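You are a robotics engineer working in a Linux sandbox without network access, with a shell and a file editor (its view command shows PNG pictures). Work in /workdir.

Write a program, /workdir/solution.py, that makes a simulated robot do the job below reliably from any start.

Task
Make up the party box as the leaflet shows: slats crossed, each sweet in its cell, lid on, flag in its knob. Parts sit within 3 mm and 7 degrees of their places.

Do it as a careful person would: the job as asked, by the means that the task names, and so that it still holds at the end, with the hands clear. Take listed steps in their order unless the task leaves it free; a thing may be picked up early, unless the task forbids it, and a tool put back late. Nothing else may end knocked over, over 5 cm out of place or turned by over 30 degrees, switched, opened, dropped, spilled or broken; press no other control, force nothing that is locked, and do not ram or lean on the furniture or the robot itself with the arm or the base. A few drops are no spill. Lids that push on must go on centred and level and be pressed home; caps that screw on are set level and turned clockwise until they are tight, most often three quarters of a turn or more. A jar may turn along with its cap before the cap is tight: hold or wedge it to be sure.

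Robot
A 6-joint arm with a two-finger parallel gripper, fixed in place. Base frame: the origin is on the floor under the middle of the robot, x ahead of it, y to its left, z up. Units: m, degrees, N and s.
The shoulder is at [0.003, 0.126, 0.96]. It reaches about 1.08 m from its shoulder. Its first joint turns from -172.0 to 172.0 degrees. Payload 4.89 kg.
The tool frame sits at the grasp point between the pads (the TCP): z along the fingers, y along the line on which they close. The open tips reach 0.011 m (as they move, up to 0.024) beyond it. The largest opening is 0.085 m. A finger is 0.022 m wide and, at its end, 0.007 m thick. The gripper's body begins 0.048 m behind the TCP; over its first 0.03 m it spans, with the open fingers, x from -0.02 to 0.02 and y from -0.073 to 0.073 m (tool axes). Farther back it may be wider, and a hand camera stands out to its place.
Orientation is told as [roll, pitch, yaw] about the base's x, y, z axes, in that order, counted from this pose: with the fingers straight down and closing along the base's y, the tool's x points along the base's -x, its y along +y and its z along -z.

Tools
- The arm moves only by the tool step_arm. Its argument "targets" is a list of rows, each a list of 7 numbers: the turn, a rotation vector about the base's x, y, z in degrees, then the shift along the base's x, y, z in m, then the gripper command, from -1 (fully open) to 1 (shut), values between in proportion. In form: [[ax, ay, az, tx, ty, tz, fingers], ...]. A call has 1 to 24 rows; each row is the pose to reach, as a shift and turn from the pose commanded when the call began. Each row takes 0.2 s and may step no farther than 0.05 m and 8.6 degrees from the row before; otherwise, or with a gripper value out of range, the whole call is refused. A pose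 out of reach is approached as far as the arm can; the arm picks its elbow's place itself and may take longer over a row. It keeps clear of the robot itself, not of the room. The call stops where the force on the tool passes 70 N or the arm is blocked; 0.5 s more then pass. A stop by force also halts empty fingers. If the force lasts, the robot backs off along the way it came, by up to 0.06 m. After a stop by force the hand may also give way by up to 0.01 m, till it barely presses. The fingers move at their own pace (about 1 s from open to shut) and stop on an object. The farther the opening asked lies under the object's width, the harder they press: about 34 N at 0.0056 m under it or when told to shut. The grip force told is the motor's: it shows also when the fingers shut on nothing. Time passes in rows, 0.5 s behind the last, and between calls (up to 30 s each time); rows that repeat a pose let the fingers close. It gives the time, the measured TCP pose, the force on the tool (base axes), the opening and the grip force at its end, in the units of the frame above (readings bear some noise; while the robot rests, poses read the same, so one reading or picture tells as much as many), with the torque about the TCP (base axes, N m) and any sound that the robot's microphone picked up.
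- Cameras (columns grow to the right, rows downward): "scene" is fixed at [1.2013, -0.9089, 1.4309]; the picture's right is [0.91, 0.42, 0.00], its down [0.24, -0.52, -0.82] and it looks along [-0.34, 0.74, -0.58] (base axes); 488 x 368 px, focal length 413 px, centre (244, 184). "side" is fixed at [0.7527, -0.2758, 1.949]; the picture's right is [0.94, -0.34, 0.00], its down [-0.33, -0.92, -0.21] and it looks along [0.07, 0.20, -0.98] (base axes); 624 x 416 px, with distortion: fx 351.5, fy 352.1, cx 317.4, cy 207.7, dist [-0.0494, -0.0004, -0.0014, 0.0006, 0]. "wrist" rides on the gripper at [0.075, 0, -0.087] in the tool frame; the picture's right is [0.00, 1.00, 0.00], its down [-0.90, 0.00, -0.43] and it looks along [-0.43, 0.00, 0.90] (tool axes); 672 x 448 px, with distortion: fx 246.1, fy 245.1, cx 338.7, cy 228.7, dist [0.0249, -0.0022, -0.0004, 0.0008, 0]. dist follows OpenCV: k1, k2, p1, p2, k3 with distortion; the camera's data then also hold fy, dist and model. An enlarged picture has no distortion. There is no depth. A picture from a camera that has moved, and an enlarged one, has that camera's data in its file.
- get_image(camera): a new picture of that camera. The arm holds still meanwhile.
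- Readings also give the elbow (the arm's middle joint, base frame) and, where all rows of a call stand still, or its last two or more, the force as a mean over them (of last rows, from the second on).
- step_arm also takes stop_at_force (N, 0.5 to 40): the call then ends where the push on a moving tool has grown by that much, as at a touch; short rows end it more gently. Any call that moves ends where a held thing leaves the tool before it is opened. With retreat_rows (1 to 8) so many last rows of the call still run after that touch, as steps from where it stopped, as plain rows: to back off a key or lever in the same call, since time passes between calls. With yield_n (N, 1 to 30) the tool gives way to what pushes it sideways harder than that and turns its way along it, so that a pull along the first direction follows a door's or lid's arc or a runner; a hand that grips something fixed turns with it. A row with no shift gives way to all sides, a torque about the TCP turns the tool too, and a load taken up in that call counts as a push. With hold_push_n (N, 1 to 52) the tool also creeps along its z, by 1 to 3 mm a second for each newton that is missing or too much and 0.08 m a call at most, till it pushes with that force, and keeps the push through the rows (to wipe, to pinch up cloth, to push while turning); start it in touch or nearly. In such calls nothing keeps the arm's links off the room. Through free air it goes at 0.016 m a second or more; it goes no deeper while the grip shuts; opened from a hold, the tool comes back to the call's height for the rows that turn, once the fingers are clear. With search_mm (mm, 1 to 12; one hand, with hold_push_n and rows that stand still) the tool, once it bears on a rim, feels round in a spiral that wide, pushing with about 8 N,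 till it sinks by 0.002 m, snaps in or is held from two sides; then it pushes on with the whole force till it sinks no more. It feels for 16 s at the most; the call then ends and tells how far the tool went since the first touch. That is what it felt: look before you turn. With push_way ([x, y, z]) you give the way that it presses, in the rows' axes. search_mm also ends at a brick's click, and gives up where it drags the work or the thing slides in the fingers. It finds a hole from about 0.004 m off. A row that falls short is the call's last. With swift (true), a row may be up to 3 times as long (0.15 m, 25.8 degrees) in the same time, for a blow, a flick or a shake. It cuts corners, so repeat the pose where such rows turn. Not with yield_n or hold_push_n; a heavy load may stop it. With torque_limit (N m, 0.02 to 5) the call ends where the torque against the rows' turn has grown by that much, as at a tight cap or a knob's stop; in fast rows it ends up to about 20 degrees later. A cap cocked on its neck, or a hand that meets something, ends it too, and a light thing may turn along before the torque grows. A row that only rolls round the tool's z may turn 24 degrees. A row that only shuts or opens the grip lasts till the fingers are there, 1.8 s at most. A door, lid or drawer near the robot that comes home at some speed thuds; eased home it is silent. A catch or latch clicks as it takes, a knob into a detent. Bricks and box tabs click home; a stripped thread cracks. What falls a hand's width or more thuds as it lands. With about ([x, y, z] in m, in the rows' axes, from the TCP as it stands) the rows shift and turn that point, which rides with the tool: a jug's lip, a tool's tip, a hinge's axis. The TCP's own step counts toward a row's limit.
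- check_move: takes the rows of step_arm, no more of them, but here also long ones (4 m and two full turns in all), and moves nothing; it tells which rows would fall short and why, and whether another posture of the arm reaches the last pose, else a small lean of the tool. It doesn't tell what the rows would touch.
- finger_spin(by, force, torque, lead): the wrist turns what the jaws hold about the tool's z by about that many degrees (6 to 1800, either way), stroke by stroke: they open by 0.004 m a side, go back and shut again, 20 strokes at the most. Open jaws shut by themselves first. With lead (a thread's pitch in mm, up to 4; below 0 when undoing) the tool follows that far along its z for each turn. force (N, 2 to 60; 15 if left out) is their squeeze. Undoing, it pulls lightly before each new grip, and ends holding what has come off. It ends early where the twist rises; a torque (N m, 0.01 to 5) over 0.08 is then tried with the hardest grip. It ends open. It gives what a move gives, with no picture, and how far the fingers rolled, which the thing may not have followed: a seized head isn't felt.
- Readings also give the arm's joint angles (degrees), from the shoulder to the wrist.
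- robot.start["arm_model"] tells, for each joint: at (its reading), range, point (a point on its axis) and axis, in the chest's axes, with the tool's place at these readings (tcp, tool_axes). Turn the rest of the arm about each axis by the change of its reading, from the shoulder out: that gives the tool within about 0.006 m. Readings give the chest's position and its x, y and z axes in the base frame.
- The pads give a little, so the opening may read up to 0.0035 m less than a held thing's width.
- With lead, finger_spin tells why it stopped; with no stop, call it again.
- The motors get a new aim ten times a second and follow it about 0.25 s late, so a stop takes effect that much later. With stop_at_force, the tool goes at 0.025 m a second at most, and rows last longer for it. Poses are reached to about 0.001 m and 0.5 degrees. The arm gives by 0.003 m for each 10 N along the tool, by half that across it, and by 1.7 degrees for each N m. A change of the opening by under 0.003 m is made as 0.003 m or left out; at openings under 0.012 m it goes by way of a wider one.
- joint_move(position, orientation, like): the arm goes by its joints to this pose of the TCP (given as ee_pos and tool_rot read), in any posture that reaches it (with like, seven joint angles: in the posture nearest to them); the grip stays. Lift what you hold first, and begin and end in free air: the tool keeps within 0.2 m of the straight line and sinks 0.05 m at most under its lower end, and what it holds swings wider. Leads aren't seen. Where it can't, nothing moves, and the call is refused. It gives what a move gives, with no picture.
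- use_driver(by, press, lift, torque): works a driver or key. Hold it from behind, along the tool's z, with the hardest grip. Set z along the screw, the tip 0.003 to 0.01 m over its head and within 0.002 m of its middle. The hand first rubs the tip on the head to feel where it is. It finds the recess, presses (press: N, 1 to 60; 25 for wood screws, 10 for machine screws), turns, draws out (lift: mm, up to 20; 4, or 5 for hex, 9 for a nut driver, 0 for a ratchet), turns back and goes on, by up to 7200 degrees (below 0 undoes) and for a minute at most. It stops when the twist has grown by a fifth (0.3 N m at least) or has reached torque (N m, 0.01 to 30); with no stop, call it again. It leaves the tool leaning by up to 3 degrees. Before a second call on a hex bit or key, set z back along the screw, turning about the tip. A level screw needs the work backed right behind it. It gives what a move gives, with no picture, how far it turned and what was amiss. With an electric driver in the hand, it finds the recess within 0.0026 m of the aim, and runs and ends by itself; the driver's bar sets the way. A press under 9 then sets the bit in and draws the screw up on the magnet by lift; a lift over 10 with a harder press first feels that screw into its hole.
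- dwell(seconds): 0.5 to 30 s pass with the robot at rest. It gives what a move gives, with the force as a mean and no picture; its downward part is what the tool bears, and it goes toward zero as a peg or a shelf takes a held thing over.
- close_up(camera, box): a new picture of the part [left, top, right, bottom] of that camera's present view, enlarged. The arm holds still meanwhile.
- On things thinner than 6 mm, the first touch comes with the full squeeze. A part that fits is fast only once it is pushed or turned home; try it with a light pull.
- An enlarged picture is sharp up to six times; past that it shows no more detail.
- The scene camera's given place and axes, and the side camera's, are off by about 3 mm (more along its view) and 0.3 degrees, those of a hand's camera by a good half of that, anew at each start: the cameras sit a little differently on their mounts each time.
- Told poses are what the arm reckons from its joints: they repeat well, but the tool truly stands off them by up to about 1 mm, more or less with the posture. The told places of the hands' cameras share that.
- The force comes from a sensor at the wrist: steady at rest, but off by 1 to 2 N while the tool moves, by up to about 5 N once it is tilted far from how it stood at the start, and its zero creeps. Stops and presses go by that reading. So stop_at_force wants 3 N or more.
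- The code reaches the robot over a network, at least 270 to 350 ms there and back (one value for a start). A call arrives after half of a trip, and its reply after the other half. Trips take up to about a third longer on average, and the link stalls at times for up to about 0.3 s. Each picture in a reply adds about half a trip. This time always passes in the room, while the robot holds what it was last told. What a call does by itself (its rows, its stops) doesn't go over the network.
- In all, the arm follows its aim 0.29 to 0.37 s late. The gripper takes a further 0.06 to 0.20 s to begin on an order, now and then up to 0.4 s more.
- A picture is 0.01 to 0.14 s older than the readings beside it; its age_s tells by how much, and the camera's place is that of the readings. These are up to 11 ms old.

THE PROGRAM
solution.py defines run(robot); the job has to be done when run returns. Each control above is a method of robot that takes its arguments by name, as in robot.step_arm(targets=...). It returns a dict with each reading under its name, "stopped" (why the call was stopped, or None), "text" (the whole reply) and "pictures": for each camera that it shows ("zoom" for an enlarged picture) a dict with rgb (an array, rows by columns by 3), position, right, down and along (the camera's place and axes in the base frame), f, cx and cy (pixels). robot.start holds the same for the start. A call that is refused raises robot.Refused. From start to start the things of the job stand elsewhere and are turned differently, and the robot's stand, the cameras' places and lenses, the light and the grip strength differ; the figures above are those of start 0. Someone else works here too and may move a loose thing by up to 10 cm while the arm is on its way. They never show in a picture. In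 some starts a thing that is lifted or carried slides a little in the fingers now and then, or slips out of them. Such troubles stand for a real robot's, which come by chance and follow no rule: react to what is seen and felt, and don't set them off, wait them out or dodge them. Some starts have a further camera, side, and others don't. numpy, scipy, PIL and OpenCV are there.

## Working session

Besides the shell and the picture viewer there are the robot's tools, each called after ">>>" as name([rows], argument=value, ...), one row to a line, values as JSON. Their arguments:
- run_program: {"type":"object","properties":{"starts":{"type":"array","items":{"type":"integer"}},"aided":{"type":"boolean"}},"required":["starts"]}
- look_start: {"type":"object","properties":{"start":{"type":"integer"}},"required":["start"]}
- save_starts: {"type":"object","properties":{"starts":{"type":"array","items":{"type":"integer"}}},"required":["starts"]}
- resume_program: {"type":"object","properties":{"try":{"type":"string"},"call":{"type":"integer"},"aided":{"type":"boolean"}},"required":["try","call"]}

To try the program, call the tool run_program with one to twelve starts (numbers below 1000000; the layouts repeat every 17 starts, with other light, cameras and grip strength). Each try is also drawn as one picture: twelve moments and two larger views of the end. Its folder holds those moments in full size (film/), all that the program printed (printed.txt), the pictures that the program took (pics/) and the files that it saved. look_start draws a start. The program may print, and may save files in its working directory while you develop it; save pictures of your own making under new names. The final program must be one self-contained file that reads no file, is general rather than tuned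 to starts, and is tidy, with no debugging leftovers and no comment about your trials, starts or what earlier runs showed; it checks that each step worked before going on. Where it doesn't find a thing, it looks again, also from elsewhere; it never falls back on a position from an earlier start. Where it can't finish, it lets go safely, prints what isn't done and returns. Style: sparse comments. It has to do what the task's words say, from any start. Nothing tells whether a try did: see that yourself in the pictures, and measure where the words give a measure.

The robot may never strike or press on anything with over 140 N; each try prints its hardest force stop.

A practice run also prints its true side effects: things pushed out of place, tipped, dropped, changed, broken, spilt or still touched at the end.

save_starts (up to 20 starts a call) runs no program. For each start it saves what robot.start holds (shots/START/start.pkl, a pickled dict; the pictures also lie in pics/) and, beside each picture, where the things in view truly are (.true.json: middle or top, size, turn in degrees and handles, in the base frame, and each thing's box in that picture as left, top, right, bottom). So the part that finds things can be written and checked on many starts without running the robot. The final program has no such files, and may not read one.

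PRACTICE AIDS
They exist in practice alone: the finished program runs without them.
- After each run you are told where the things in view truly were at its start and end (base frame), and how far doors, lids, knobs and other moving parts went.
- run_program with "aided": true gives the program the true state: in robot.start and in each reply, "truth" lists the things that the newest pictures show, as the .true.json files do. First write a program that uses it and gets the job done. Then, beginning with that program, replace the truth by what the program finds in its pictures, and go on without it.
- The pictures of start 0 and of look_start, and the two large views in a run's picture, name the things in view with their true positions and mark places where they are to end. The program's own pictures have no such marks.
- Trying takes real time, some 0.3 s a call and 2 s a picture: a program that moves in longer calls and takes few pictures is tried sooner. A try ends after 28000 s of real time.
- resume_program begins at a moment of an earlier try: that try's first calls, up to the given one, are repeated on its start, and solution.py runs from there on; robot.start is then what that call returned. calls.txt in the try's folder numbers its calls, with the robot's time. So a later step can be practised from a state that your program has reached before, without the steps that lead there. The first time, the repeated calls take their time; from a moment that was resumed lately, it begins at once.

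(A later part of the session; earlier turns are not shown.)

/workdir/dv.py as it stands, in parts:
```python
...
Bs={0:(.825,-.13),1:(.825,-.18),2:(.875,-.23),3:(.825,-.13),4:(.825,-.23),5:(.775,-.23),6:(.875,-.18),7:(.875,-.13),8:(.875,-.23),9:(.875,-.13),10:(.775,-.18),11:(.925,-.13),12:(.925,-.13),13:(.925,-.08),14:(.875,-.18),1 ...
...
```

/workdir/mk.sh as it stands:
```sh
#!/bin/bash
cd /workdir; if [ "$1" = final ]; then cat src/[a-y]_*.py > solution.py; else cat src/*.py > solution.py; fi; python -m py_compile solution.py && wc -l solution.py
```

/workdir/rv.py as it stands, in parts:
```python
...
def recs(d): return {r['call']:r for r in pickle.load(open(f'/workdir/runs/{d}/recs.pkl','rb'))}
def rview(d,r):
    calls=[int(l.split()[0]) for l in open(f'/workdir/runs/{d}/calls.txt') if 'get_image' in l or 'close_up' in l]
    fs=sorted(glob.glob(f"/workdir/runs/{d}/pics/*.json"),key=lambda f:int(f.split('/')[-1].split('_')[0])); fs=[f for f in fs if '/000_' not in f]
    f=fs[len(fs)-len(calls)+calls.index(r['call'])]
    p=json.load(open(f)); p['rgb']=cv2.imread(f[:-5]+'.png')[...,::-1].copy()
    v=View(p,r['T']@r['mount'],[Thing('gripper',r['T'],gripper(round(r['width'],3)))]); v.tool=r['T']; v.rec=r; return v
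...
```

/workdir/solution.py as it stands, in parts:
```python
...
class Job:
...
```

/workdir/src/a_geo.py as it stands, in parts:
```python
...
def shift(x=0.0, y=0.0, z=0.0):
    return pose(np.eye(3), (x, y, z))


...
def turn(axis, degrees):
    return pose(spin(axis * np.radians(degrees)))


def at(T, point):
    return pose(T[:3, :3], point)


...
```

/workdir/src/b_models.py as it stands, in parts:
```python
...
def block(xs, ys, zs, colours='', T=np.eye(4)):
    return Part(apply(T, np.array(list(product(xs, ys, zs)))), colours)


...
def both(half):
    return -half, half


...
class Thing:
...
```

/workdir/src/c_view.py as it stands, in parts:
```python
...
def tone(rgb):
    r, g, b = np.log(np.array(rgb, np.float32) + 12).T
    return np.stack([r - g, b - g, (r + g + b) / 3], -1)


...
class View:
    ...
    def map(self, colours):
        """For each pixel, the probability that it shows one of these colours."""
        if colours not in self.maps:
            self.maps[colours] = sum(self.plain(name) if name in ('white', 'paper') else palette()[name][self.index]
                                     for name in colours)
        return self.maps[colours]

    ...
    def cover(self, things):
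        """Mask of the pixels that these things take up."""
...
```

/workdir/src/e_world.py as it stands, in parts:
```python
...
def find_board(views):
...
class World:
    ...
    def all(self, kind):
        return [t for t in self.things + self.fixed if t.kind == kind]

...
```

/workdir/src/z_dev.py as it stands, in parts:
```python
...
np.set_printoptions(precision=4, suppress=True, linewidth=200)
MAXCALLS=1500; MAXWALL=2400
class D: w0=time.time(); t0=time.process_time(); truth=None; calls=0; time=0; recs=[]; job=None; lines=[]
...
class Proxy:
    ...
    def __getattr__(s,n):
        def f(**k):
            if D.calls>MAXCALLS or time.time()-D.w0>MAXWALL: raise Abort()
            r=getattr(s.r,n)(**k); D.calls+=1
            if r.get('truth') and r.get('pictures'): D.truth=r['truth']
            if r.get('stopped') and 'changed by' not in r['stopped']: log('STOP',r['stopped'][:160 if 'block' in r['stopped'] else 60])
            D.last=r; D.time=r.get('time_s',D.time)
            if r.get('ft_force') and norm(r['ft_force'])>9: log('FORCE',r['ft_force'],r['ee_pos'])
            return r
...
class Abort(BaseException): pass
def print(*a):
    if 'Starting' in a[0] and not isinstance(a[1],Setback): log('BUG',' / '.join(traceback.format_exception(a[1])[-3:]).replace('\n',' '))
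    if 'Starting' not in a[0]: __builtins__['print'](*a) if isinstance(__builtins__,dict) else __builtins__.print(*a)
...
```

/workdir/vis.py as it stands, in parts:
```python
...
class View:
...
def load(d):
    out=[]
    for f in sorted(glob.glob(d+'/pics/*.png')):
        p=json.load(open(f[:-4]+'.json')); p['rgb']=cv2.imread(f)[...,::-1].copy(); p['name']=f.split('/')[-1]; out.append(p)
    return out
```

```bash
cd /workdir; cat src/h_job.py; cat rv.py t24.py lg.sh res.py tx.py
```

```text
# ---------------------------------------------------------------- the job

STEPS = [(0, 1), (2, 3), (4, 5, 6, 7), (8, 9), (10, 11, 12), (LID,), (FLAG,)]
TOLERANCE = {'slat': .003, 'lid': .003, 'flag': .0025, **{kind: .0018 for kind in CELLS}}
PLAY = {'slat': (.001, .0002, .004, .3, 1.5, .2), 'lid': (.002, .0003, .004, 1, 3, 2), 'flag': (.001, .0003, .004, 1, 2, 1)}
TRIES = {'slat': (0,), 'flag': (0, .0015, -.0015, .003, -.003)}
SURVEY = [(-.09, .33, .34, 0, 8), (-.09, 0, .34, 0, 8), (-.09, -.3, .34, 0, 8), (-.04, -.33, .31, 90, 0),
          (-.02, .08, .31, 90, 0), (0, .42, .31, -90, 0), (0, -.05, .31, -90, 0)]
ASIDES = [(-.03, -.49), (-.06, -.49), (-.03, -.42), (-.03, -.25)]


def fallen_first(things):
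    """Slats that stand are left alone while another has fallen over."""
    return [t for t in things if t.kind == 'slat' and abs(t.tilt - 90) < 80] or things


class Job:
    def __init__(self, robot):
        self.robot, self.arm = robot, Arm(robot)
        self.world = self.home = None
        self.patience = 300
        self.surveys, self.complete, self.reviewed = 0, True, False

    # Looking

    def view(self):
        return self.world.screen(self.arm.view())

    def confirm(self, thing, view, needed=PLAUSIBLE):
        seen = fit(copy(thing), [view], self.world.around(thing), (.003, .003, .0002, 0, 0, 2), reaches=(6, 3, 2))
        if seen.match < needed or norm(seen.p - thing.p) > .004:
            raise Setback(f'the {thing.kind} has moved')

    def look(self, things):
        views = []
        for _ in range(2):
            self.travel(viewpoint(self.world, things, self.arm.aim, views), WIDEST)
            views.append(self.view())
        return views

    def measure(self, things, views):
        for thing in things:
            expected = copy(thing)
            if self.world.measure(thing, views).match < PLAUSIBLE:
                self.world.refuted.append(expected)
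                raise Setback(f'the {thing.kind} is not where it was')
            thing.inspected = True

    def inspect(self, thing):
        if thing in self.world.boxed():
            return self.inspect_box([thing])
        self.measure([thing], self.look([thing]))

    def inspect_box(self, things):
        """Measures the box and these things in it from close by."""
        views = self.look(things + self.world.all('box'))
        self.world.track_box(views)
        self.measure(things, views)

    def find_board(self):
        for _ in range(3):
            board = find_board([View(self.robot.get_image(camera='scene')['pictures']['scene'])])
            board = board or find_board([self.arm.view()])
            if board:
                return board
            self.arm.move(at(hand(RNG.uniform(-30, 30), 15), (.55, RNG.uniform(-.3, .1), 1.12)))
        raise Setback('the board is not in sight')

    def survey(self):
        """Finds everything from above; later surveys look from other places as well."""
        arm = self.arm
        if not self.world:
            arm.move(at(arm.aim, (*arm.aim[:2, 3], 1.12)))
            self.world = World(self.find_board())
        world, views = self.world, []
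        for x, y, z, yaw, tilt in SURVEY:
            vary = RNG.uniform(-1, 1, 3) * (self.surveys > 0)
            tool = world.board.T @ shift(x + .04 * vary[0], y + .06 * vary[1], z) @ hand(yaw + 30 * vary[2], tilt)
            with suppress(Setback):
                self.travel(within_reach(tool, .015), WIDEST)
            views.append(arm.view())
        self.surveys += 1
        world.survey(views)
        if not world.one('box') or not world.one('leaflet'):
            world.things = []
            raise Setback('the box or the leaflet is not in sight')
        complete, self.complete = self.complete, len(world.things) == sum(COUNTS.values())
        if complete and not self.complete:
            raise Setback('not everything is in sight')
        if self.home is None:
            self.home = world.one('leaflet').T
        if arm.mount is MOUNT:
            self.calibrate()
        self.inspect_box([t for t in world.boxed() if t.kind in ('lid', 'flag') or not world.covered()])

    def calibrate(self):
        """Finds the camera's mount from the fingers, seen against the box's floor, and then the board's height."""
        arm, world, box = self.arm, self.world, self.world.one('box')
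        self.travel(viewpoint(world, [box], hand(0), []), WIDEST)
        view = arm.view()
        pads = view.project(apply(arm.T, np.array(list(product(both(.011), both(.052), (-.026, .014))))))
        middle, half = (pads.min(0) + pads.max(0)) / 2, .56 * np.ptp(pads[:, 0]) * view.size / view.size[0]
        mount, quality = calibrated(arm.view([int(v) for v in (*middle - half, *middle + half)]), arm.T)
        arm.mount = mount if quality > .5 else MOUNT.copy()
        views = self.look([box])
        if fit(box, views, world.things, (.005, .005, .005, 0, 0, 3), reaches=(12, 6, 4, 2, 2), blur=0).match > SURE:
            lift = shift(0, 0, box.p[2] - world.board.p[2])
            for thing in (world.board, *world.around(box)):
                thing.T = lift @ thing.T

    # Moving things

    def travel(self, tool, opening=None):
        arm = self.arm
        load = arm.load and (arm.load, arm.grip)
        first, middle, second = route(self.world, arm.aim, tool, max(arm.width, opening or 0), load)
        arm.opening = opening or arm.opening
        if not arm.move(first, first, middle, second, second, tool) or norm((arm.T - tool)[:3, 3]) > .005:
            raise Setback('the arm did not get there')

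    def raised(self, tool):
        """The tool lifted so that its load clears what lies on the table."""
        load = self.arm.load
        gap = self.world.table + CRUISE - lowest(tool @ self.arm.grip, load.parts)
        return shift(0, 0, .008 if load.kind == 'leaflet' else max(gap, .03)) @ tool

    def lower(self, tool, touch, beyond):
        """Goes down till it bears; tells how far above the goal that was."""
        self.arm.move(shift(0, 0, -beyond) @ tool, step=.004, touch=touch)
        return self.arm.T[2, 3] - tool[2, 3]

    def release(self, opening, pat=None):
        """Lets go and draws back; a pat between the fingertips first sets the thing straight."""
        arm = self.arm
        if arm.load:
            arm.load.T, arm.load = arm.T @ arm.grip, None
        for width in (opening, pat, opening) if pat else (opening,):
            arm.fingers(width)
        arm.move(within_reach(shift(0, 0, .015) @ arm.aim @ shift(0, 0, -.04)), step=.012)

    def grip(self, thing, grasp):
        arm, tool, misses = self.arm, grasp.tool, len(self.world.missed)
        self.travel(tool @ shift(0, 0, -STANDOFF), grasp.opening)
        if thing.kind != 'leaflet':
            self.confirm(thing, self.view(), FAINT)
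        arm.move(tool @ shift(0, 0, -.035))
        shallow = thing.kind in ('slat', 'flag') and grasp.width > .01 or self.world.cell(thing) is not None
        deeper = .002 * (misses % 3) + .0035 * shallow
        arm.move(shift(0, 0, -deeper) @ tool, step=.006, touch=5)
        close = partial(arm.cradle, grasp.width + .0015 * shallow) if thing.kind == SOFT else partial(arm.clasp, grasp.width)
        if norm((arm.T - tool)[:3, 3]) > .003 + deeper or not close():
            self.world.missed.append(tool)
            self.release(grasp.opening)
            raise Setback(f'the {thing.kind} could not be gripped')
        grip = inv(arm.T) @ tool @ grasp.grip
        arm.load, arm.grip = thing, at(grasp.grip, grip[:3, 3] + Y * (grasp.grip - grip)[1, 3])

    def lift(self):
        """Raises the load; a picture has to tell whether a soft one came along."""
        arm, thing = self.arm, self.arm.load
        arm.move(within_reach(self.raised(arm.aim)), step=.01)
        if thing.kind == SOFT and np.argmax(likeness(SOFT, np.array([arm.T @ arm.grip, thing.T]), [self.view()])):
            arm.load = None
            self.world.missed.append(thing.T @ inv(arm.grip))
            raise Setback(f'the {SOFT} stayed behind')
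        self.world.refuted, self.world.missed = [], []

    def find_load(self, view):
        """Measures how the load sits in the fingers; it may have swung between the pads, and a lid may have spun."""
        arm, kind = self.arm, self.arm.load.kind
        swings = [turn(Y, degrees) @ arm.grip for degrees in (-12, 12, -24, 24)]
        spins = [arm.grip @ turn(Z, degrees) for degrees in range(9, 90, 9) if kind == 'lid']
        best = None
        for grip in [arm.grip] + spins + swings:
            seen = fit(Thing(kind, arm.T @ grip), [view], self.world.around(arm.load), PLAY[kind], arm.T)
            best = seen if best is None or seen.match > 1.1 * best.match else best
            if best.match > SURE:
                break
        if best.match < PLAUSIBLE - .08:
            raise Setback(f'the {kind} has slid in the fingers')
        arm.grip = inv(arm.T) @ best.T

    def sight(self, seat):
        """Measures the load in the fingers and where it is to go."""
        arm, world, thing = self.arm, self.world, self.arm.load
        view = self.view()
        if thing.kind in PLAY:
            self.find_load(view)
        thing.T = arm.T @ arm.grip
        if seat == FLAG:
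            if fit(world.one('lid'), [view], world.around(), (.002, .002, .0002, 0, 0, 1)).match < PLAUSIBLE:
                raise Setback('the lid is not where it was')
        elif seat is not None:
            self.confirm(world.one('box'), view, FAINT if seat == LID else PLAUSIBLE)

    def toe_in(self, tool):
        """Hooks one end of the slat into its groove and draws it against the wall; returns the tool's goal."""
        slat = tool @ self.arm.grip
        ways = []
        for toe in (-tool[:3, 0], tool[:3, 0]):
            frame = at(turn(Z, heading(slat[:3, 0] * np.sign(slat[:3, 0] @ toe))), slat[:3, 3])
            ways.append(np.array([frame @ shift(x, 0, z) @ turn(Y, pitch) @ inv(frame) @ tool for x, z, pitch in (
                (-.0015, .036, 4), (-.0015, .028, 4), (.002, .028, 4), (.002, .028, 4), (.0015, .022, 0), (.001, .015, 0), (.001, 0, 0))]))
        way = max(ways, key=lambda way: np.sum(links(way)[0] > 0))
        self.arm.move(*way[:-1], step=.004)
        return way[-1]

    def plant(self, tool):
        """Lowers the flag into the knob, draws the lid a little one way with it and rests it on the hole's other side,
        where friction keeps it nearly upright."""
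        arm, seat = self.arm, self.world.seat(FLAG)
        arm.move(shift(0, 0, .002) @ tool, step=.0015, touch=6)
        if arm.T[2, 3] - tool[2, 3] > .008:
            return False
        side = 1 if arm.load.nudges % 2 else -1
        arm.move(*(seat @ shift(x * side, 0, z) @ turn(Y, lean * side) @ inv(seat) @ tool for x, z, lean in (
            *[(-.0025, .0015, 0)] * 3, *[(-.0007, .0015, 1.3)] * 2, (-.0007, -.001, 1.3))), step=.001)
        return True

    def insert(self, tool, width):
        """Lowers the load into its seat; false if it bears too soon."""
        kind = self.arm.load.kind
        if kind == 'slat':
            return self.lower(self.toe_in(tool), 8, .004) < .006
        if kind == 'lid':
            return self.lower(tool, 12, .004) < .006
        if kind == 'flag':
            return self.plant(tool)
        return self.lower(above_cells(self.world, tool, width, -.005), 4, 0) < .009

    def seat(self, plan):
        arm, world, kind, number = self.arm, self.world, plan.thing.kind, plan.goal.seat
        turned = at(inv(world.seat(number)) @ plan.goal.T, (0, 0, 0))
        for aside in TRIES.get(kind, (0, 0, 0)):
            self.travel(self.raised(world.seat(number) @ turned @ inv(arm.grip)))
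            self.sight(number)
            tool = world.seat(number) @ turned @ inv(arm.grip)
            tool = shift(*aside * np.cross(Z, tool[:3, 1])) @ tool
            self.travel(self.raised(tool))
            if not self.insert(tool, plan.grasp.width):
                arm.move(self.raised(tool), step=.008)
            elif kind in CELLS:
                return self.release(max(plan.grasp.width, arm.width) + .003, pat=.03 if kind == SOFT else .026)
            else:
                return self.release(plan.grasp.opening)
        raise Setback(f'the {kind} does not go in')

    def set_down(self, T, grasp):
        arm, slat = self.arm, self.arm.load.kind == 'slat'
        self.travel(self.raised(T @ inv(arm.grip)))
        if arm.load.kind in PLAY:
            self.sight(None)
        if slat and grasp.width > .01:
            self.lower(T @ inv(arm.grip), 4, 0)
            self.release(.028)
        else:
            self.lower(T @ inv(arm.grip), 10 if slat else 4, .002)
            self.release(grasp.opening)

    def prop_up(self, slat):
        """Pushes the foot of a slat that leans on the board's edge till it is nearly upright."""
        arm, edge = self.arm, leaning_edge(self.world, slat)
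        tools = pushes(edge)
        behind = shift(*-.02 * edge[:3, 0]) @ tools
        gaps = np.minimum(access(self.world, tools, .06, [slat]), access(self.world, behind, .06, [slat]))
        slat.nudges += 1
        if gaps.max() > CLEAR:
            tool, behind = tools[np.argmax(gaps)], behind[np.argmax(gaps)]
            self.travel(shift(0, 0, STANDOFF) @ behind, .06)
            arm.move(behind, step=.008, touch=5)
            rise = shift(0, 0, np.clip(arm.T[2, 3] - behind[2, 3], 0, .01))
            arm.move(rise @ behind, rise @ tool, step=.002, touch=15)
            arm.move(rise @ behind, shift(0, 0, STANDOFF) @ behind, step=.008)
            slat.T = edge @ shift(-.002, 0, .012) @ turn(Y, 18 - angle(slat.T[:3, 2] * np.sign(slat.T[2, 2]), Z)) @ at(inv(edge) @ slat.T, (0, 0, 0))
            self.inspect(slat)

    def centre(self, sweet):
        """Eases a sweet to the middle of its cell with the fingertips."""
        arm, world = self.arm, self.world
        width = {'fudge': .028, SOFT: .0235}.get(sweet.kind, .017)
        opening = .036 + 2 * norm((sweet.p - world.cell(sweet))[:2])
        tools = nudges(world, sweet, width)
        free = np.flatnonzero(access(world, tools, opening, [sweet]) > CLEAR)
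        sweet.nudges += 1
        if len(free):
            self.travel(shift(0, 0, .03) @ tools[free[0]], opening)
            if self.lower(tools[free[0]], 4, 0) < .002:
                arm.fingers(width)
            self.release(opening)
            self.inspect_box([sweet])

    def drag(self, thing):
        """Draws a thing that cannot be gripped a little way with the fingertips."""
        arm = self.arm
        tool, move = drags(self.world, thing)
        self.travel(shift(0, 0, STANDOFF) @ tool, .012)
        arm.fingers(0)
        if abs(self.lower(tool, 3, .004)) < .005:
            arm.move(move @ arm.aim, step=.003, hold_push_n=3)
        arm.move(shift(0, 0, STANDOFF) @ arm.aim, step=.012)
        raise Setback(f'the {thing.kind} had to be drawn clear')

    def straighten(self, flag):
        """Takes hold of the flag where it leans in the knob and plants it anew."""
        flag.nudges += 1
        plan = self.plan_for(flag, 'seat', {FLAG})
        if plan:
            self.grip(flag, plan.grasp)
            self.sight(None)
            self.plant(plan.goal.T @ inv(self.arm.grip))
            self.release(plan.grasp.opening)
            self.inspect(flag)

    def carry_out(self, plan):
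        thing, grasp, goal = plan.thing, plan.grasp, plan.goal
        self.reviewed &= thing.kind in ('flag', 'leaflet')
        self.grip(thing, grasp)
        self.lift()
        thing.nudges = 0
        for other in self.world.things:
            other.inspected = False
        try:
            if goal.seat is None:
                self.set_down(goal.T, grasp)
            else:
                self.seat(plan)
                thing.T = at(thing.T, self.world.seat(goal.seat)[:3, 3])
        except Setback:
            if self.arm.load:
                self.set_down(grasp.tool @ grasp.grip, grasp)
            raise
        self.reviewed |= goal.seat == LID
        self.inspect(thing)

    # Deciding

    def take_stock(self):
        """Notes which seats are filled, the lid's only over contents seen to be right; returns the things in them."""
        world = self.world
        occupants = {number: world.occupant(number, TOLERANCE[kind], number in world.done) for number, (kind, _) in enumerate(SEATS)}
        if not self.reviewed:
            occupants[LID] = None
        world.done = {number for number, thing in occupants.items() if thing}
        return list(occupants.values())

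    def plan_for(self, thing, mode, seats):
        world, now = self.world, self.arm.aim
        if mode == 'seat':
            own = [number for number in seats if SEATS[number][0] == thing.kind]
            possible = own and (thing.kind not in CELLS or thing.tilt < 4) and (thing.kind != 'lid' or self.reviewed)
            return possible and best_plan(world, thing, partial(seat_goals, world, thing, own), now)
        if mode == 'upright':
            if thing.kind not in ('slat', *CELLS):
                return None
            spots = (leaning_sites if thing.kind == 'slat' else free_spots)(world, thing)
            return best_plan(world, thing, partial(upright_goals, thing, spots, min(seats) < 2), now)
        standing = thing.kind == 'slat' and abs(thing.tilt - 90) > 60
        goals = parking_goals(thing, [(0, thing.T @ turn(X, 35 * standing))], free_spots(world, thing))
        return best_plan(world, thing, lambda grasp: goals, now)

    def leaflet_plan(self, T):
        goal = Goal(0, at(T, (*T[:2, 3], self.world.table + .001)), None)
        return best_plan(self.world, self.world.one('leaflet'), lambda grasp: [goal], self.arm.aim)

    def choose(self, things, seats):
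        """The next move: straight to a seat if possible, else one that prepares for it; the leaflet makes way if it must."""
        leaflet = self.world.one('leaflet')
        here = leaflet.T
        places = [here] + [T for T in [self.home] + [self.home @ shift(*aside) for aside in ASIDES] if norm((T - here)[:3, 3]) > .02]
        for mode, place in product(('seat', 'upright', 'move'), places):
            if mode != 'seat':
                things = fallen_first(things)
            if mode == 'move' and any(thing.kind == 'slat' and not thing.inspected for thing in things):
                break
            leaflet.T, plans = at(place, (*place[:2, 3], here[2, 3])), []
            for thing in sorted(things, key=lambda t: not t.inspected):
                plan = self.plan_for(thing, mode, seats)
                plans += [plan] if plan else []
                if plan and (plan.cost < EASY or thing.inspected or place is not here):
                    break
            leaflet.T = here
            plan = min(plans, key=lambda plan: plan.cost, default=None)
            plan = self.leaflet_plan(place) if plan and plan.thing.inspected and place is not here else plan
            if plan:
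                return plan

    def leaflet_astray(self):
        leaflet = self.world and self.world.one('leaflet')
        return bool(leaflet) and self.home is not None and bool(norm(leaflet.p - self.home[:3, 3]) > .02)

    def restore_leaflet(self):
        for _ in range(3):
            if not self.leaflet_astray():
                return
            self.inspect(self.world.one('leaflet'))
            plan = self.leaflet_plan(self.home)
            if plan:
                self.carry_out(plan)
        raise Setback('the leaflet is not back in its place')

    def advance(self):
        """Does the next thing that is needed; false once every seat is filled."""
        world = self.world
        seated = self.take_stock()
        seats = next((set(step) - world.done for step in STEPS if set(step) - world.done), None)
        if not seats:
            flag = seated[FLAG]
            leaning = norm(apply(inv(world.seat(FLAG)) @ flag.T, flag.middle)[:2]) > .0016 + .0001 * flag.nudges and flag.nudges < 12
            if leaning:
                self.straighten(flag)
            return leaning
        strays = [t for t in world.boxed() if t not in seated]
        askew = [t for t in strays if world.cell(t) is not None and t.tilt < 30 and t.nudges < 4
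                 and norm((t.p - world.cell(t))[:2]) > .0015]
        loose = [t for t in world.things if t not in seated and t.kind in {SEATS[number][0] for number in seats}]
        aslant = [t for t in loose if t.kind == 'slat' and t.inspected and t.nudges < 3 and leaning_edge(world, t) is not None]
        if askew:
            self.centre(askew[0])
        elif aslant:
            self.prop_up(aslant[0])
        elif LID in seats and not (self.reviewed or strays):
            self.inspect_box(world.boxed())
            self.reviewed = True
        elif strays or loose:
            things = strays or loose
            plan = self.choose(things, seats)
            things = fallen_first(things) if all(t.inspected for t in things) else things
            thing = plan.thing if plan else min(things, key=lambda t: t.inspected)
            if not thing.inspected:
                self.inspect(thing)
            elif plan:
                self.carry_out(plan)
            else:
                self.drag(things[RNG.integers(len(things))])
        else:
            raise Setback(f'no {SEATS[min(seats)][0]} in sight')
        return True

    def work(self):
        self.patience -= 5
        self.survey()
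        while self.patience > 0 and self.advance():
            self.patience -= 1
        self.restore_leaflet()

    def back_off(self):
        """Lets go of anything still held, once it bears, and rises."""
        arm = self.arm
        if arm.load:
            with suppress(Setback):
                self.lower(shift(0, 0, -.3) @ arm.aim, 4, 0)
            self.release(arm.width + .015)
        arm.move(within_reach(shift(0, 0, np.clip(1.1 - arm.aim[2, 3], 0, .05)) @ arm.aim), step=.015)

    def undone(self):
        done = self.world.done if self.world else ()
        return [kind for number, (kind, _) in enumerate(SEATS) if number not in done] + ['leaflet back'] * self.leaflet_astray()


def run(robot):
    job = Job(robot)
    while job.patience > 0:
        try:
            job.work()
            break
        except Exception as trouble:
            print('Starting over from what is there:', trouble)
            job.back_off()
    with suppress(Exception):
        job.restore_leaflet()
    job.back_off()
    print('Not done: ' + ', '.join(job.undone()) if job.undone() else 'The party box is made up.')
# recorded runs made with the dev harness
from dv import *
def recs(d): return {r['call']:r for r in pickle.load(open(f'/workdir/runs/{d}/recs.pkl','rb'))}
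def rview(d,r):
    calls=[int(l.split()[0]) for l in open(f'/workdir/runs/{d}/calls.txt') if 'get_image' in l or 'close_up' in l]
    fs=sorted(glob.glob(f"/workdir/runs/{d}/pics/*.json"),key=lambda f:int(f.split('/')[-1].split('_')[0])); fs=[f for f in fs if '/000_' not in f]
    f=fs[len(fs)-len(calls)+calls.index(r['call'])]
    p=json.load(open(f)); p['rgb']=cv2.imread(f[:-5]+'.png')[...,::-1].copy()
    v=View(p,r['T']@r['mount'],[Thing('gripper',r['T'],gripper(round(r['width'],3)))]); v.tool=r['T']; v.rec=r; return v
def rworld(r):
    W=World(Thing('board',r['board']))
    for k,T,n in r['things']: t=Thing(k,T); t.notches=n; W.things.append(t)
    W.fixed=[Thing(k,T,[Part(c,'yellow')] if k=='cloth' else None) for k,T,c in r['fixed']]
    return W
from rv import *
import sys
class FakeArm: pass
def job(d,c):
    R=recs(d); r=R[min(x for x in R if x>c)]; W=rworld(r); W.done=set(r['done'])
    J=Job.__new__(Job); J.world=W; J.arm=FakeArm(); J.arm.aim=r['T']; J.home=r['home']; return J
def show(p):
    if not p: return None
    sg=lambda T:np.degrees(np.arcsin(-T[2,0])); put=p.goal.T@inv(p.grasp.grip)
    return f"{p.thing.kind} T{p.thing.tilt:.0f} -> {p.goal.seat if not isinstance(p.goal.seat,np.ndarray) else 'edge'} {p.goal.T[:3,3].round(3)} yaw {split(p.grasp.tool)[5]:.0f},{split(put)[5]:.0f} tilt {sg(p.grasp.tool):.0f},{sg(put):.0f} lean {angle(p.grasp.tool[:3,2],-Z):.0f},{angle(put[:3,2],-Z):.0f} w{p.grasp.width} c{p.cost:.1f}"
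if __name__=='__main__':
    J=job('034_start13',265); W=J.world
    for t in W.all('chocolate'): print(t.p,t.tilt,heading(t.T[:3,2]))
    print(W.one('leaflet').p, J.home[:3,3])
    t=max(W.all('chocolate'),key=lambda t:t.tilt); u=[x for x in W.all('chocolate') if x.p[0]>1.03 and x is not t][0]
    for th in (t,u):
        H=list(holds(th)); tools=np.array([f@shift(0,0,dp-fingertip(w)) for c,f,dp,w,T in H]); ok=links(tools)[0]; print('reach',ok.sum())
        for a in [(0,0)]+ASIDES:
            W.one('leaflet').T=J.home@shift(*a); G=list(grasps(W,th)); print(a,len(G), show(J.leaflet_plan(W.one('leaflet').T)) if 0 else '', show(J.plan_for(th,'seat',{4,5})), show(J.plan_for(th,'move',{4,5})))
    for a in ASIDES:
        W.one('leaflet').T=J.home; print(a,show(J.leaflet_plan(J.home@shift(*a))))
#!/bin/bash
# compact log: lg.sh RUN [pattern to drop] [width]
grep -v "^  \|^Trace\|^$\|^During\|run_path" /workdir/runs/$1/log.txt | grep -v "${2:-fing\|lower\|plant\|pick\|sight\|\]  box\|insp .* t0/0\|insp slat e[^t]*\(t180/180 \)\?m}" | sed 's/ t0\/0//g; s/box box/box/; s/ off\([0-9]*\):0.0,0.0,0.0 TRUE[^ ]* [^ ]*/ S\1/g; s/ tilt -*0,-*0//; s/ w0.0[0-9]* c/ c/; s/ t=[0-9]*//' | sed '/survey/{s/ | [a-z]* 0.[6-9][0-9]\( |\|$\)/\1/g;s/ | [a-z]* 0.[6-9][0-9]\( |\|$\)/\1/g;s/ | [a-z]* 0.[6-9][0-9]\( |\|$\)/\1/g}' | cut -c1-${3:-170}
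# res.py RUN CALL [extra.py]: builds solution.py that starts with the world recorded at/before that call
import sys,pickle,base64,glob
run,call=sys.argv[1],int(sys.argv[2])
R=[r for r in pickle.load(open(f'/workdir/runs/{run}/recs.pkl','rb')) if r['call']<=call][-1]
print('state of call',R['call'])
src=''.join(open(f).read() for f in sorted(glob.glob('/workdir/src/*.py')))
src+=f'''
import base64
R0=pickle.loads(base64.b64decode({base64.b64encode(pickle.dumps(R))!r}))
_init2=Job.__init__
def init2(s,r):
    _init2(s,r); W=s.world=World(Thing('board',R0['board'])); W.done=set(R0['done']); s.home=R0['home']; s.arm.mount=R0['mount']; s.surveys=1; s.reviewed=13 in W.done
    for k,T,n in R0['things']: t=Thing(k,T); t.notches=n; t.match=.7; W.things.append(t)
    W.fixed=[Thing(k,T,[Part(c,'yellow')] if k=='cloth' else None) for k,T,c in R0['fixed']]
    D.truth=R0['truth']; D.calls={call}
Job.__init__=init2
_survey=Job.survey
def survey2(s):
    if getattr(s,'once',0): return _survey(s)
    s.once=1
Job.survey=survey2
'''
for f in sys.argv[3:]: src+=open(f).read()
open('/workdir/solution.py','w').write(src)
def adv(s):
    A=s.arm; W=s.world; A.load=W.one('lid'); A.grip=R0['grip']; A.opening=.019
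    T0=A.aim
    for dx,dz in ((0,0),(0,.01),(0,.02),(0,.03),(.003,.03),(.006,.03),(-.02,0),(-.05,0),(-.1,0)):
        ok=A.move(shift(dx,0,dz)@T0); r,c,rad=links(A.T[None])
        log(dx,dz,ok,A.T[:3,3],D.last['joint angles'] if 'joint angles' in D.last else D.last['text'].split('joint angles')[1][:50],D.last['elbow'],'model',r,c[0,16].round(4),'gap %.4f'%(W.one('leaflet').distance(c[0],.1)-rad).min(),D.last['stopped'])
    raise Abort()
Job.advance=adv
```

```bash
cd /workdir; sed -i 's/^MAXCALLS=1500; MAXWALL=2400/MAXCALLS=1300/; s/ or time.time()-D.w0>MAXWALL//' src/z_dev.py; cat stress.sh; cat dv.py | head -40; ./mk.sh; cat >> solution.py <<'EOF'
def stop(s): raise Abort()
Job.calibrate=stop
MAXBACK=0
EOF
```

```text
#!/bin/bash
cd /workdir; ./mk.sh; echo "DROP=$1; MAXBACK=${2:-20}; SALT=${3:-0}" >> solution.py; python -c "import runpy; runpy.run_path('solution.py')"; date
# dev helpers: load the sources and recorded pictures
import pickle,glob,json,sys,time
src=''.join(open(f).read() for f in sorted(glob.glob('/workdir/src/[a-y]_*.py')))
exec(compile(src,'core','exec'))
from mont import mont
np.set_printoptions(precision=4,suppress=True,linewidth=200)
Bs={0:(.825,-.13),1:(.825,-.18),2:(.875,-.23),3:(.825,-.13),4:(.825,-.23),5:(.775,-.23),6:(.875,-.18),7:(.875,-.13),8:(.875,-.23),9:(.875,-.13),10:(.775,-.18),11:(.925,-.13),12:(.925,-.13),13:(.925,-.08),14:(.875,-.18),15:(.825,-.28),16:(.875,-.23)}
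def shots(d): return pickle.load(open(f'/workdir/runs/{d}/shots.pkl','rb'))
def oldview(s,mount=None):
    T=pose(s['R'],s['p']); v=View(s,T@(MOUNT if mount is None else mount),[Thing('gripper',T,gripper(round(s['w'],4)))]); v.tool=T; v.tag=s['tag']; v.truth=s.get('truth'); return v
KEY={'slat':'slat','chocolate':'chocolate','coconut':'coconut','strawberry':'strawberry','fudge':'fudge','lid':'lid','flag':'flag','leaflet':'leaflet','box':'box'}
OFF={'lid':.0335,'flag':.0425,'box':.016,'leaflet':.133}
def truths(T):
    out=[]
    for t in (T['things'] if isinstance(T,dict) else T or []):
        k=[k for k in KEY if k in t['name']]
        if not k or 'yaw' not in t: continue
        k=k[0]; M=at(turn(Z,0 if k=='leaflet' else t['yaw'])@turn(X,t.get('tilt',0)),t['centre'])@shift(0,0,-OFF.get(k,0))
        th=Thing(k,M); th.true_tilt=t.get('tilt',0); th.centre=np.array(t['centre']); out.append(th)
    return out
def layout(n):
    out=[]
    for f in glob.glob(f'/workdir/shots/{n%17}/pics/*.true.json'):
        for t in truths(json.load(open(f))):
            if not any(o.kind==t.kind and norm(o.p-t.p)<.003 for o in out): out.append(t)
    return out
def draw(v,things,scale=1,col=(255,0,255)):
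    im=cv2.resize(v.rgb[...,::-1].copy(),None,fx=scale,fy=scale,interpolation=cv2.INTER_CUBIC)
    for t in things:
        eye=apply(inv(t.T),v.eye)
        for part in t.parts:
            P,N=part.outline(eye,3/v.f[0]/scale)
            for q in (v.project(apply(t.T,P))+.5)*scale-.5:
                if abs(q).max()<1e4: cv2.circle(im,(int(round(q[0])),int(round(q[1]))),1 if scale>1 else 0,col,-1)
    return im
def mount_of(d):
    S=[s for s in shots(d) if s['tag']=='fb']
    if not S: return MOUNT,0
    v=oldview(S[0]); return calibrated(v,v.tool)
def delta(T,T0): return np.r_[(T[:3,3]-T0[:3,3])*1000,np.degrees(cv2.Rodrigues((T@inv(T0))[:3,:3])[0].T[0])].round(2)
1897 solution.py
```

>>> run_program(starts=[67], aided=true)

```text
start 67: the program ran to its end; ended at 38 s after 17 calls; force stops 0; side effects: none; picture: runs/060_start67/film.png
truly, at the start (base frame, m): divider slat middle [0.81, 0.065, 0.764], turned -180.0 degrees; divider slat middle [0.81, 0.105, 0.764], turned -180.0 degrees; divider slat middle [0.81, 0.145, 0.764], turned -180.0 degrees; divider slat middle [0.81, 0.185, 0.764], turned -180.0 degrees; chocolate sweet middle [1.018, -0.097, 0.757], turned 152.0 degrees; chocolate sweet middle [0.728, 0.237, 0.757], turned 89.0 degrees; chocolate sweet middle [0.723, -0.128, 0.769], turned -41.0 degrees; chocolate sweet middle [0.956, -0.506, 0.769], turned 48.0 degrees; coconut sweet middle [1.032, -0.171, 0.757], turned 129.0 degrees; coconut sweet middle [0.813, -0.07, 0.769], turned -26.0 degrees; peanut fudge middle [0.742, 0.027, 0.768], turned -12.0 degrees; peanut fudge middle [0.787, 0.245, 0.756], turned -89.0 degrees; strawberry sweet middle [0.819, -0.007, 0.769], turned -57.0 degrees; window lid middle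 [0.757, -0.584, 0.785], turned -123.0 degrees; little flag middle [0.76, -0.392, 0.794], turned 90.0 degrees; sweets leaflet middle [0.56, -0.23, 0.873], turned 90.0 degrees
truly, at the end (base frame, m): divider slat middle [0.81, 0.065, 0.764], turned -180.0 degrees; divider slat middle [0.81, 0.105, 0.764], turned -180.0 degrees; divider slat middle [0.81, 0.145, 0.764], turned -180.0 degrees; divider slat middle [0.81, 0.185, 0.764], turned -180.0 degrees; chocolate sweet middle [1.018, -0.097, 0.757], turned 152.0 degrees; chocolate sweet middle [0.728, 0.237, 0.757], turned 89.0 degrees; chocolate sweet middle [0.723, -0.128, 0.769], turned -41.0 degrees; chocolate sweet middle [0.956, -0.506, 0.769], turned 48.0 degrees; coconut sweet middle [1.032, -0.171, 0.757], turned 129.0 degrees; coconut sweet middle [0.813, -0.07, 0.769], turned -26.0 degrees; peanut fudge middle [0.742, 0.027, 0.768], turned -12.0 degrees; peanut fudge middle [0.787, 0.245, 0.756], turned -89.0 degrees; strawberry sweet middle [0.819, -0.007, 0.769], turned -57.0 degrees; window lid middle [0.757, -0.584, 0.785], turned -123.0 degrees; little flag middle [0.76, -0.392, 0.794], turned 90.0 degrees; sweets box middle [0.875, -0.23, 0.768], turned 90.0 degrees
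```

>>> save_starts(starts=[67,68,69,70,71,72,73,74,75,76,77,78,79,80,81,82,83,84,85,86])

```text
shots/67: start.pkl, pics/000_scene.true.json, pics/000_wrist.true.json, pics/000_side.true.json
shots/68: start.pkl, pics/000_scene.true.json, pics/000_wrist.true.json, pics/000_side.true.json
shots/69: start.pkl, pics/000_scene.true.json, pics/000_wrist.true.json, pics/000_side.true.json
shots/70: start.pkl, pics/000_scene.true.json, pics/000_wrist.true.json, pics/000_side.true.json
shots/71: start.pkl, pics/000_scene.true.json, pics/000_wrist.true.json, pics/000_side.true.json
shots/72: start.pkl, pics/000_scene.true.json, pics/000_wrist.true.json, pics/000_side.true.json
shots/73: start.pkl, pics/000_scene.true.json, pics/000_wrist.true.json, pics/000_side.true.json
shots/74: start.pkl, pics/000_scene.true.json, pics/000_wrist.true.json, pics/000_side.true.json
shots/75: start.pkl, pics/000_scene.true.json, pics/000_wrist.true.json, pics/000_side.true.json
shots/76: start.pkl, pics/000_scene.true.json, pics/000_wrist.true.json, pics/000_side.true.json
shots/77: start.pkl, pics/000_scene.true.json, pics/000_wrist.true.json, pics/000_side.true.json
shots/78: start.pkl, pics/000_scene.true.json, pics/000_wrist.true.json, pics/000_side.true.json
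shots/79: start.pkl, pics/000_scene.true.json, pics/000_wrist.true.json, pics/000_side.true.json
shots/80: start.pkl, pics/000_scene.true.json, pics/000_wrist.true.json, pics/000_side.true.json
shots/81: start.pkl, pics/000_scene.true.json, pics/000_wrist.true.json, pics/000_side.true.json
shots/82: start.pkl, pics/000_scene.true.json, pics/000_wrist.true.json, pics/000_side.true.json
shots/83: start.pkl, pics/000_scene.true.json, pics/000_wrist.true.json, pics/000_side.true.json
shots/84: start.pkl, pics/000_scene.true.json, pics/000_wrist.true.json, pics/000_side.true.json
shots/85: start.pkl, pics/000_scene.true.json, pics/000_wrist.true.json, pics/000_side.true.json
shots/86: start.pkl, pics/000_scene.true.json, pics/000_wrist.true.json, pics/000_side.true.json
```

```bash
cd /workdir; ls runs/060_start67/pics | grep png; cat runs/060_start67/log.txt | grep -v "^  " | cut -c1-300 | head; cat mont.py; python - <<'EOF'
import cv2,glob,numpy as np
fs=sorted(glob.glob('runs/060_start67/pics/*wrist.png'))[1:7]
ims=[cv2.resize(cv2.imread(f),None,fx=.7,fy=.7,interpolation=cv2.INTER_AREA) for f in fs]
cv2.imwrite('v/a.png',np.vstack([np.hstack(ims[:3]),np.hstack(ims[3:6])]))
EOF
```

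```text
000_scene.png
000_side.png
000_wrist.png
002_scene.png
005_wrist.png
007_wrist.png
010_wrist.png
013_wrist.png
015_wrist.png
019_wrist.png
022_wrist.png
[17] survey 16 box 0.00 | lid 0.74 | flag 0.65 | slat 0.84 | slat 0.81 | slat 0.81 | slat 0.79 | choc 0.63 | choc 0.59 | choc 0.51 | choc 0.41 | coco 0.68 | coco 0.56 | stra 0.74 | fudg 0.71 | fudg 0.70
[17] SETBACK in survey the box or the leaflet is not in sight []
[17] Traceback (most recent call last):
<run_path>.Setback: the box or the leaflet is not in sight

During handling of the above exception, another exception occurred:

Traceback (most recent call last):
<run_path>.Abort

import sys, cv2, numpy as np
def mont(files, out, cols=3, w=640):
    ims=[cv2.imread(f) if isinstance(f,str) else f for f in files]
    h=max(int(i.shape[0]*w/i.shape[1]) for i in ims)
    tiles=[]
    for f,i in zip(files,ims):
        r=cv2.resize(i,(w,int(i.shape[0]*w/i.shape[1])),interpolation=cv2.INTER_CUBIC if w>i.shape[1] else cv2.INTER_AREA)
        t=np.zeros((h,w,3),np.uint8); t[:r.shape[0]]=r
        if isinstance(f,str): cv2.putText(t,f.split('/')[-1],(4,14),0,0.5,(0,0,255),1)
        tiles.append(t)
    while len(tiles)%cols: tiles.append(np.zeros_like(tiles[0]))
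    cv2.imwrite(out,np.vstack([np.hstack(tiles[i:i+cols]) for i in range(0,len(tiles),cols)]))
if __name__=="__main__":
    mont(sys.argv[4:],sys.argv[1],int(sys.argv[2]),int(sys.argv[3]))
```

View /workdir/v/a.png

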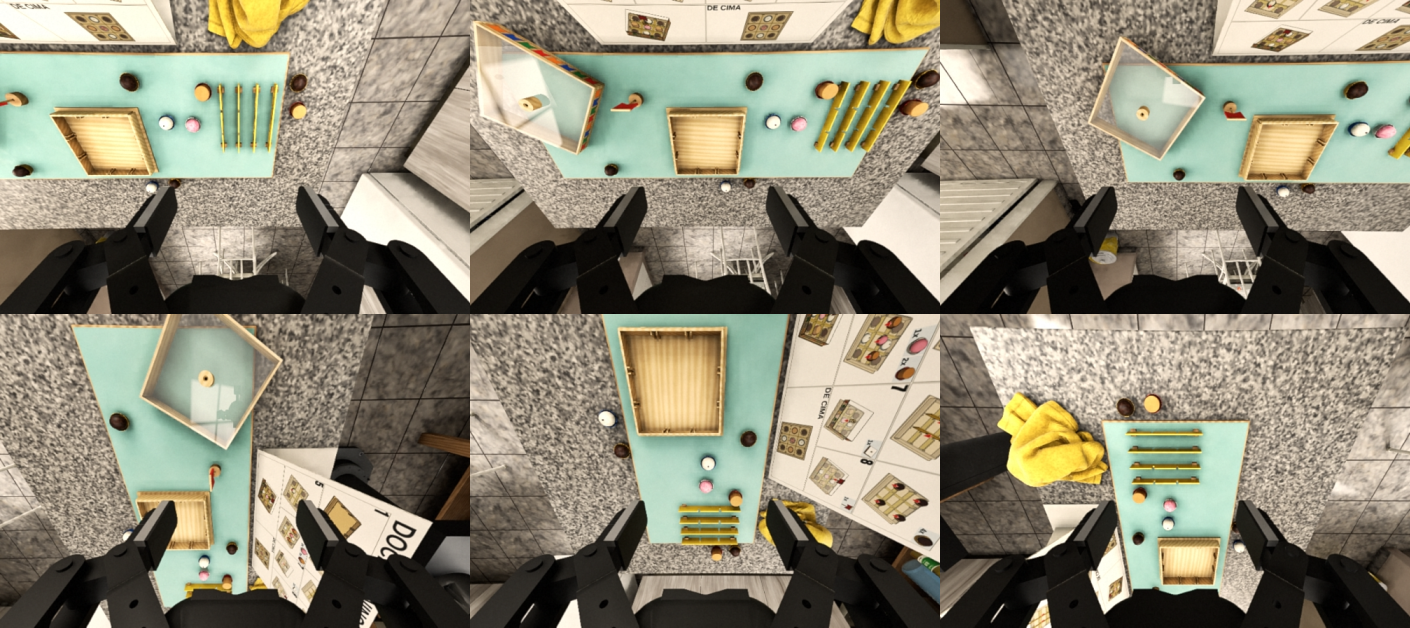

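```bash
cd /workdir; cat > t50.py <<'EOF'
from rv import *
d='060_start67'; R=recs(d); V=[rview(d,R[c]) for c in sorted(R)]
b=find_board(V); W=World(b); print(b.p,b.match)
L=Thing('leaflet',at(turn(Z,0),(.56,-.23,.74)))
for v in V:
    m=(v.open&v.cover([L]))>0; bm=(v.open&v.cover([b]))>0
    table=Thing('table',b.T,[block((.17,.38),both(.59),(-.013,-.012),'grey')]); tm=(v.open&v.cover([table]))>0
    print(np.median(v.rgb[m],0) if m.any() else None,'%.2f'%v.map(('paper',))[m].mean() if m.any() else '', tone(np.median(v.rgb[m],0)) if m.any() else '','board',np.median(v.rgb[bm],0),tone(np.median(v.rgb[bm],0)),'table',tone(np.median(v.rgb[tm],0)) if tm.any() else '')
# start pictures
import os
for n in list(range(17))+list(range(67,87)):
    s=pickle.load(open(f'shots/{n}/start.pkl','rb')); p=s['pictures']['wrist']; v=View(p)
    t=tone(v.rgb.reshape(-1,3)); 
    bx,by=Bs[n%17]
    B=Thing('board',shift(bx,by,.752)); bm=(v.cover([B])>0).ravel()
    teal=(t[:,0]<-.1)&(t[:,1]>-.2)&(t[:,1]<.15)&bm
    tb=Thing('table',shift(bx,by,.752),[block((-.38,.38),both(.59),(-.013,-.012),'grey')]); tm=(v.cover([tb])>0).ravel()&~bm&(abs(t[:,:2])<.15).all(1)&(t[:,2]>4.3)
    print(n,teal.sum(),np.median(t[teal],0).round(3),tm.sum(),np.median(t[tm],0).round(3))
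EOF
python t50.py
```

```text
[ 0.835  -0.225   0.7532] 0.4459652727106679
[255. 254. 233.] 0.66 [ 0.0038 -0.0822  5.5573] board [195. 231. 202.] [-0.1603 -0.1271  5.3973] table [ 0.0737 -0.1035  5.1995]
[250. 235. 213.] 0.15 [ 0.059  -0.0933  5.4979] board [180. 206. 179.] [-0.127  -0.1322  5.2981] table [ 0.0772 -0.1109  5.0764]
[248. 234. 212.] 0.20 [ 0.0554 -0.0937  5.4926] board [180. 208. 183.] [-0.1361 -0.1206  5.308 ] table [ 0.0796 -0.1075  5.0469]
[245. 229. 209.] 0.17 [ 0.0643 -0.0866  5.4773] board [177. 203. 179.] [-0.1289 -0.1184  5.2882] table [ 0.0781 -0.1123  5.0638]
[232. 217. 197.] 0.17 [ 0.0634 -0.0914  5.4244] board [166. 189. 157.] [-0.1215 -0.1734  5.205 ] table [ 0.0741 -0.1154  5.0361]
[254. 251. 229.] 0.57 [ 0.0113 -0.0874  5.5468] board [191. 221. 188.] [-0.1378 -0.1527  5.3542] table [ 0.0721 -0.1028  5.1488]
[251. 236. 214.] 0.32 [ 0.0587 -0.0929  5.502 ] board [168. 197. 166.] [-0.1494 -0.1606  5.239 ] table [ 0.075  -0.1097  5.0254]
0 8553 [-0.226 -0.072  5.254] 36769 [ 0.018 -0.08   5.137]
1 18900 [-0.243 -0.018  5.324] 52212 [ 0.    -0.016  5.193]
2 20725 [-0.266 -0.03   5.189] 88444 [ 0.009 -0.021  5.195]
3 29272 [-0.279 -0.036  5.093] 96686 [ 0.008 -0.028  5.28 ]
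4 17384 [-0.264 -0.031  5.154] 54975 [ 0.006 -0.029  4.964]
5 31813 [-0.282 -0.038  5.354] 78416 [ 0.    -0.03   5.233]
6 18874 [-0.256 -0.016  5.105] 69816 [ 0.006 -0.011  5.035]
7 31128 [-0.275  0.     5.234] 67963 [-0.007  0.004  5.165]
8 13952 [-0.238 -0.026  5.315] 57024 [ 0.022 -0.022  5.161]
9 33991 [-0.295 -0.061  5.143] 81045 [ 0.011 -0.044  5.172]
10 32016 [-0.248 -0.045  5.127] 96649 [ 0.008 -0.045  5.045]
11 17430 [-0.227 -0.035  5.265] 47396 [ 0.013 -0.038  5.11 ]
12 16623 [-0.223 -0.014  5.273] 71986 [ 0.011 -0.014  5.143]
13 557 [-0.228 -0.075  5.086] 43874 [ 0.034 -0.069  4.99 ]
14 20019 [-0.216 -0.037  5.274] 80980 [ 0.021 -0.03   5.256]
15 26773 [-0.263 -0.049  5.288] 72757 [ 0.017 -0.039  5.291]
16 15304 [-0.216 -0.025  5.231] 41406 [ 0.025 -0.027  5.068]
67 3819 [-0.122 -0.106  5.175] 34810 [ 0.07  -0.109  5.073]
68 19153 [-0.245 -0.048  5.167] 80688 [ 0.013 -0.044  5.103]
69 2857 [-0.233 -0.062  5.314] 28557 [ 0.005 -0.059  5.35 ]
70 562 [-0.159 -0.017  5.102] 44664 [ 0.03  -0.02   5.148]
71 28893 [-0.229 -0.038  5.249] 99196 [ 0.035 -0.036  5.191]
72 7662 [-0.242 -0.043  5.245] 55247 [ 0.007 -0.047  5.128]
73 44003 [-0.446  0.071  5.31 ] 4578 [-0.136  0.     5.254]
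74 29496 [-0.294 -0.034  5.298] 87789 [-0.008 -0.021  5.436]
75 25025 [-0.253 -0.014  5.275] 75237 [ 0.    -0.008  5.228]
76 15744 [-0.235 -0.042  5.259] 45009 [ 0.019 -0.04   5.161]
77 28897 [-0.289 -0.005  5.193] 67133 [-0.036  0.004  5.176]
78 18649 [-0.22  -0.02   5.412] 56493 [ 0.022 -0.017  5.187]
79 17843 [-0.219 -0.039  5.21 ] 75807 [ 0.031 -0.039  5.119]
80 4466 [-0.231 -0.025  5.139] 23420 [-0.005 -0.037  5.083]
81 16713 [-0.228 -0.063  5.208] 64859 [ 0.032 -0.062  5.076]
82 23078 [-0.263 -0.029  5.086] 54527 [ 0.01  -0.02   5.008]
83 5253 [-0.215 -0.055  5.136] 48520 [ 0.033 -0.058  5.003]
84 11204 [-0.229 -0.034  5.253] 37873 [ 0.    -0.047  5.073]
85 4416 [-0.246 -0.041  5.106] 31577 [ 0.03  -0.039  5.071]
86 10417 [-0.232 -0.05   5.033] 65156 [ 0.015 -0.054  4.936]
```

>>> save_starts(starts=[87,88,89,90,91,92,93,94,95,96,97,98,99,100,101,102,103,104,105,106])

```text
shots/87: start.pkl, pics/000_scene.true.json, pics/000_wrist.true.json, pics/000_side.true.json
shots/88: start.pkl, pics/000_scene.true.json, pics/000_wrist.true.json, pics/000_side.true.json
shots/89: start.pkl, pics/000_scene.true.json, pics/000_wrist.true.json, pics/000_side.true.json
shots/90: start.pkl, pics/000_scene.true.json, pics/000_wrist.true.json, pics/000_side.true.json
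shots/91: start.pkl, pics/000_scene.true.json, pics/000_wrist.true.json, pics/000_side.true.json
shots/92: start.pkl, pics/000_scene.true.json, pics/000_wrist.true.json, pics/000_side.true.json
shots/93: start.pkl, pics/000_scene.true.json, pics/000_wrist.true.json, pics/000_side.true.json
shots/94: start.pkl, pics/000_scene.true.json, pics/000_wrist.true.json, pics/000_side.true.json
shots/95: start.pkl, pics/000_scene.true.json, pics/000_wrist.true.json, pics/000_side.true.json
shots/96: start.pkl, pics/000_scene.true.json, pics/000_wrist.true.json, pics/000_side.true.json
shots/97: start.pkl, pics/000_scene.true.json, pics/000_wrist.true.json, pics/000_side.true.json
shots/98: start.pkl, pics/000_scene.true.json, pics/000_wrist.true.json, pics/000_side.true.json
shots/99: start.pkl, pics/000_scene.true.json, pics/000_wrist.true.json, pics/000_side.true.json
shots/100: start.pkl, pics/000_scene.true.json, pics/000_wrist.true.json, pics/000_side.true.json
shots/101: start.pkl, pics/000_scene.true.json, pics/000_wrist.true.json, pics/000_side.true.json
shots/102: start.pkl, pics/000_scene.true.json, pics/000_wrist.true.json, pics/000_side.true.json
shots/103: start.pkl, pics/000_scene.true.json, pics/000_wrist.true.json, pics/000_side.true.json
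shots/104: start.pkl, pics/000_scene.true.json, pics/000_wrist.true.json, pics/000_side.true.json
shots/105: start.pkl, pics/000_scene.true.json, pics/000_wrist.true.json, pics/000_side.true.json
shots/106: start.pkl, pics/000_scene.true.json, pics/000_wrist.true.json, pics/000_side.true.json
```

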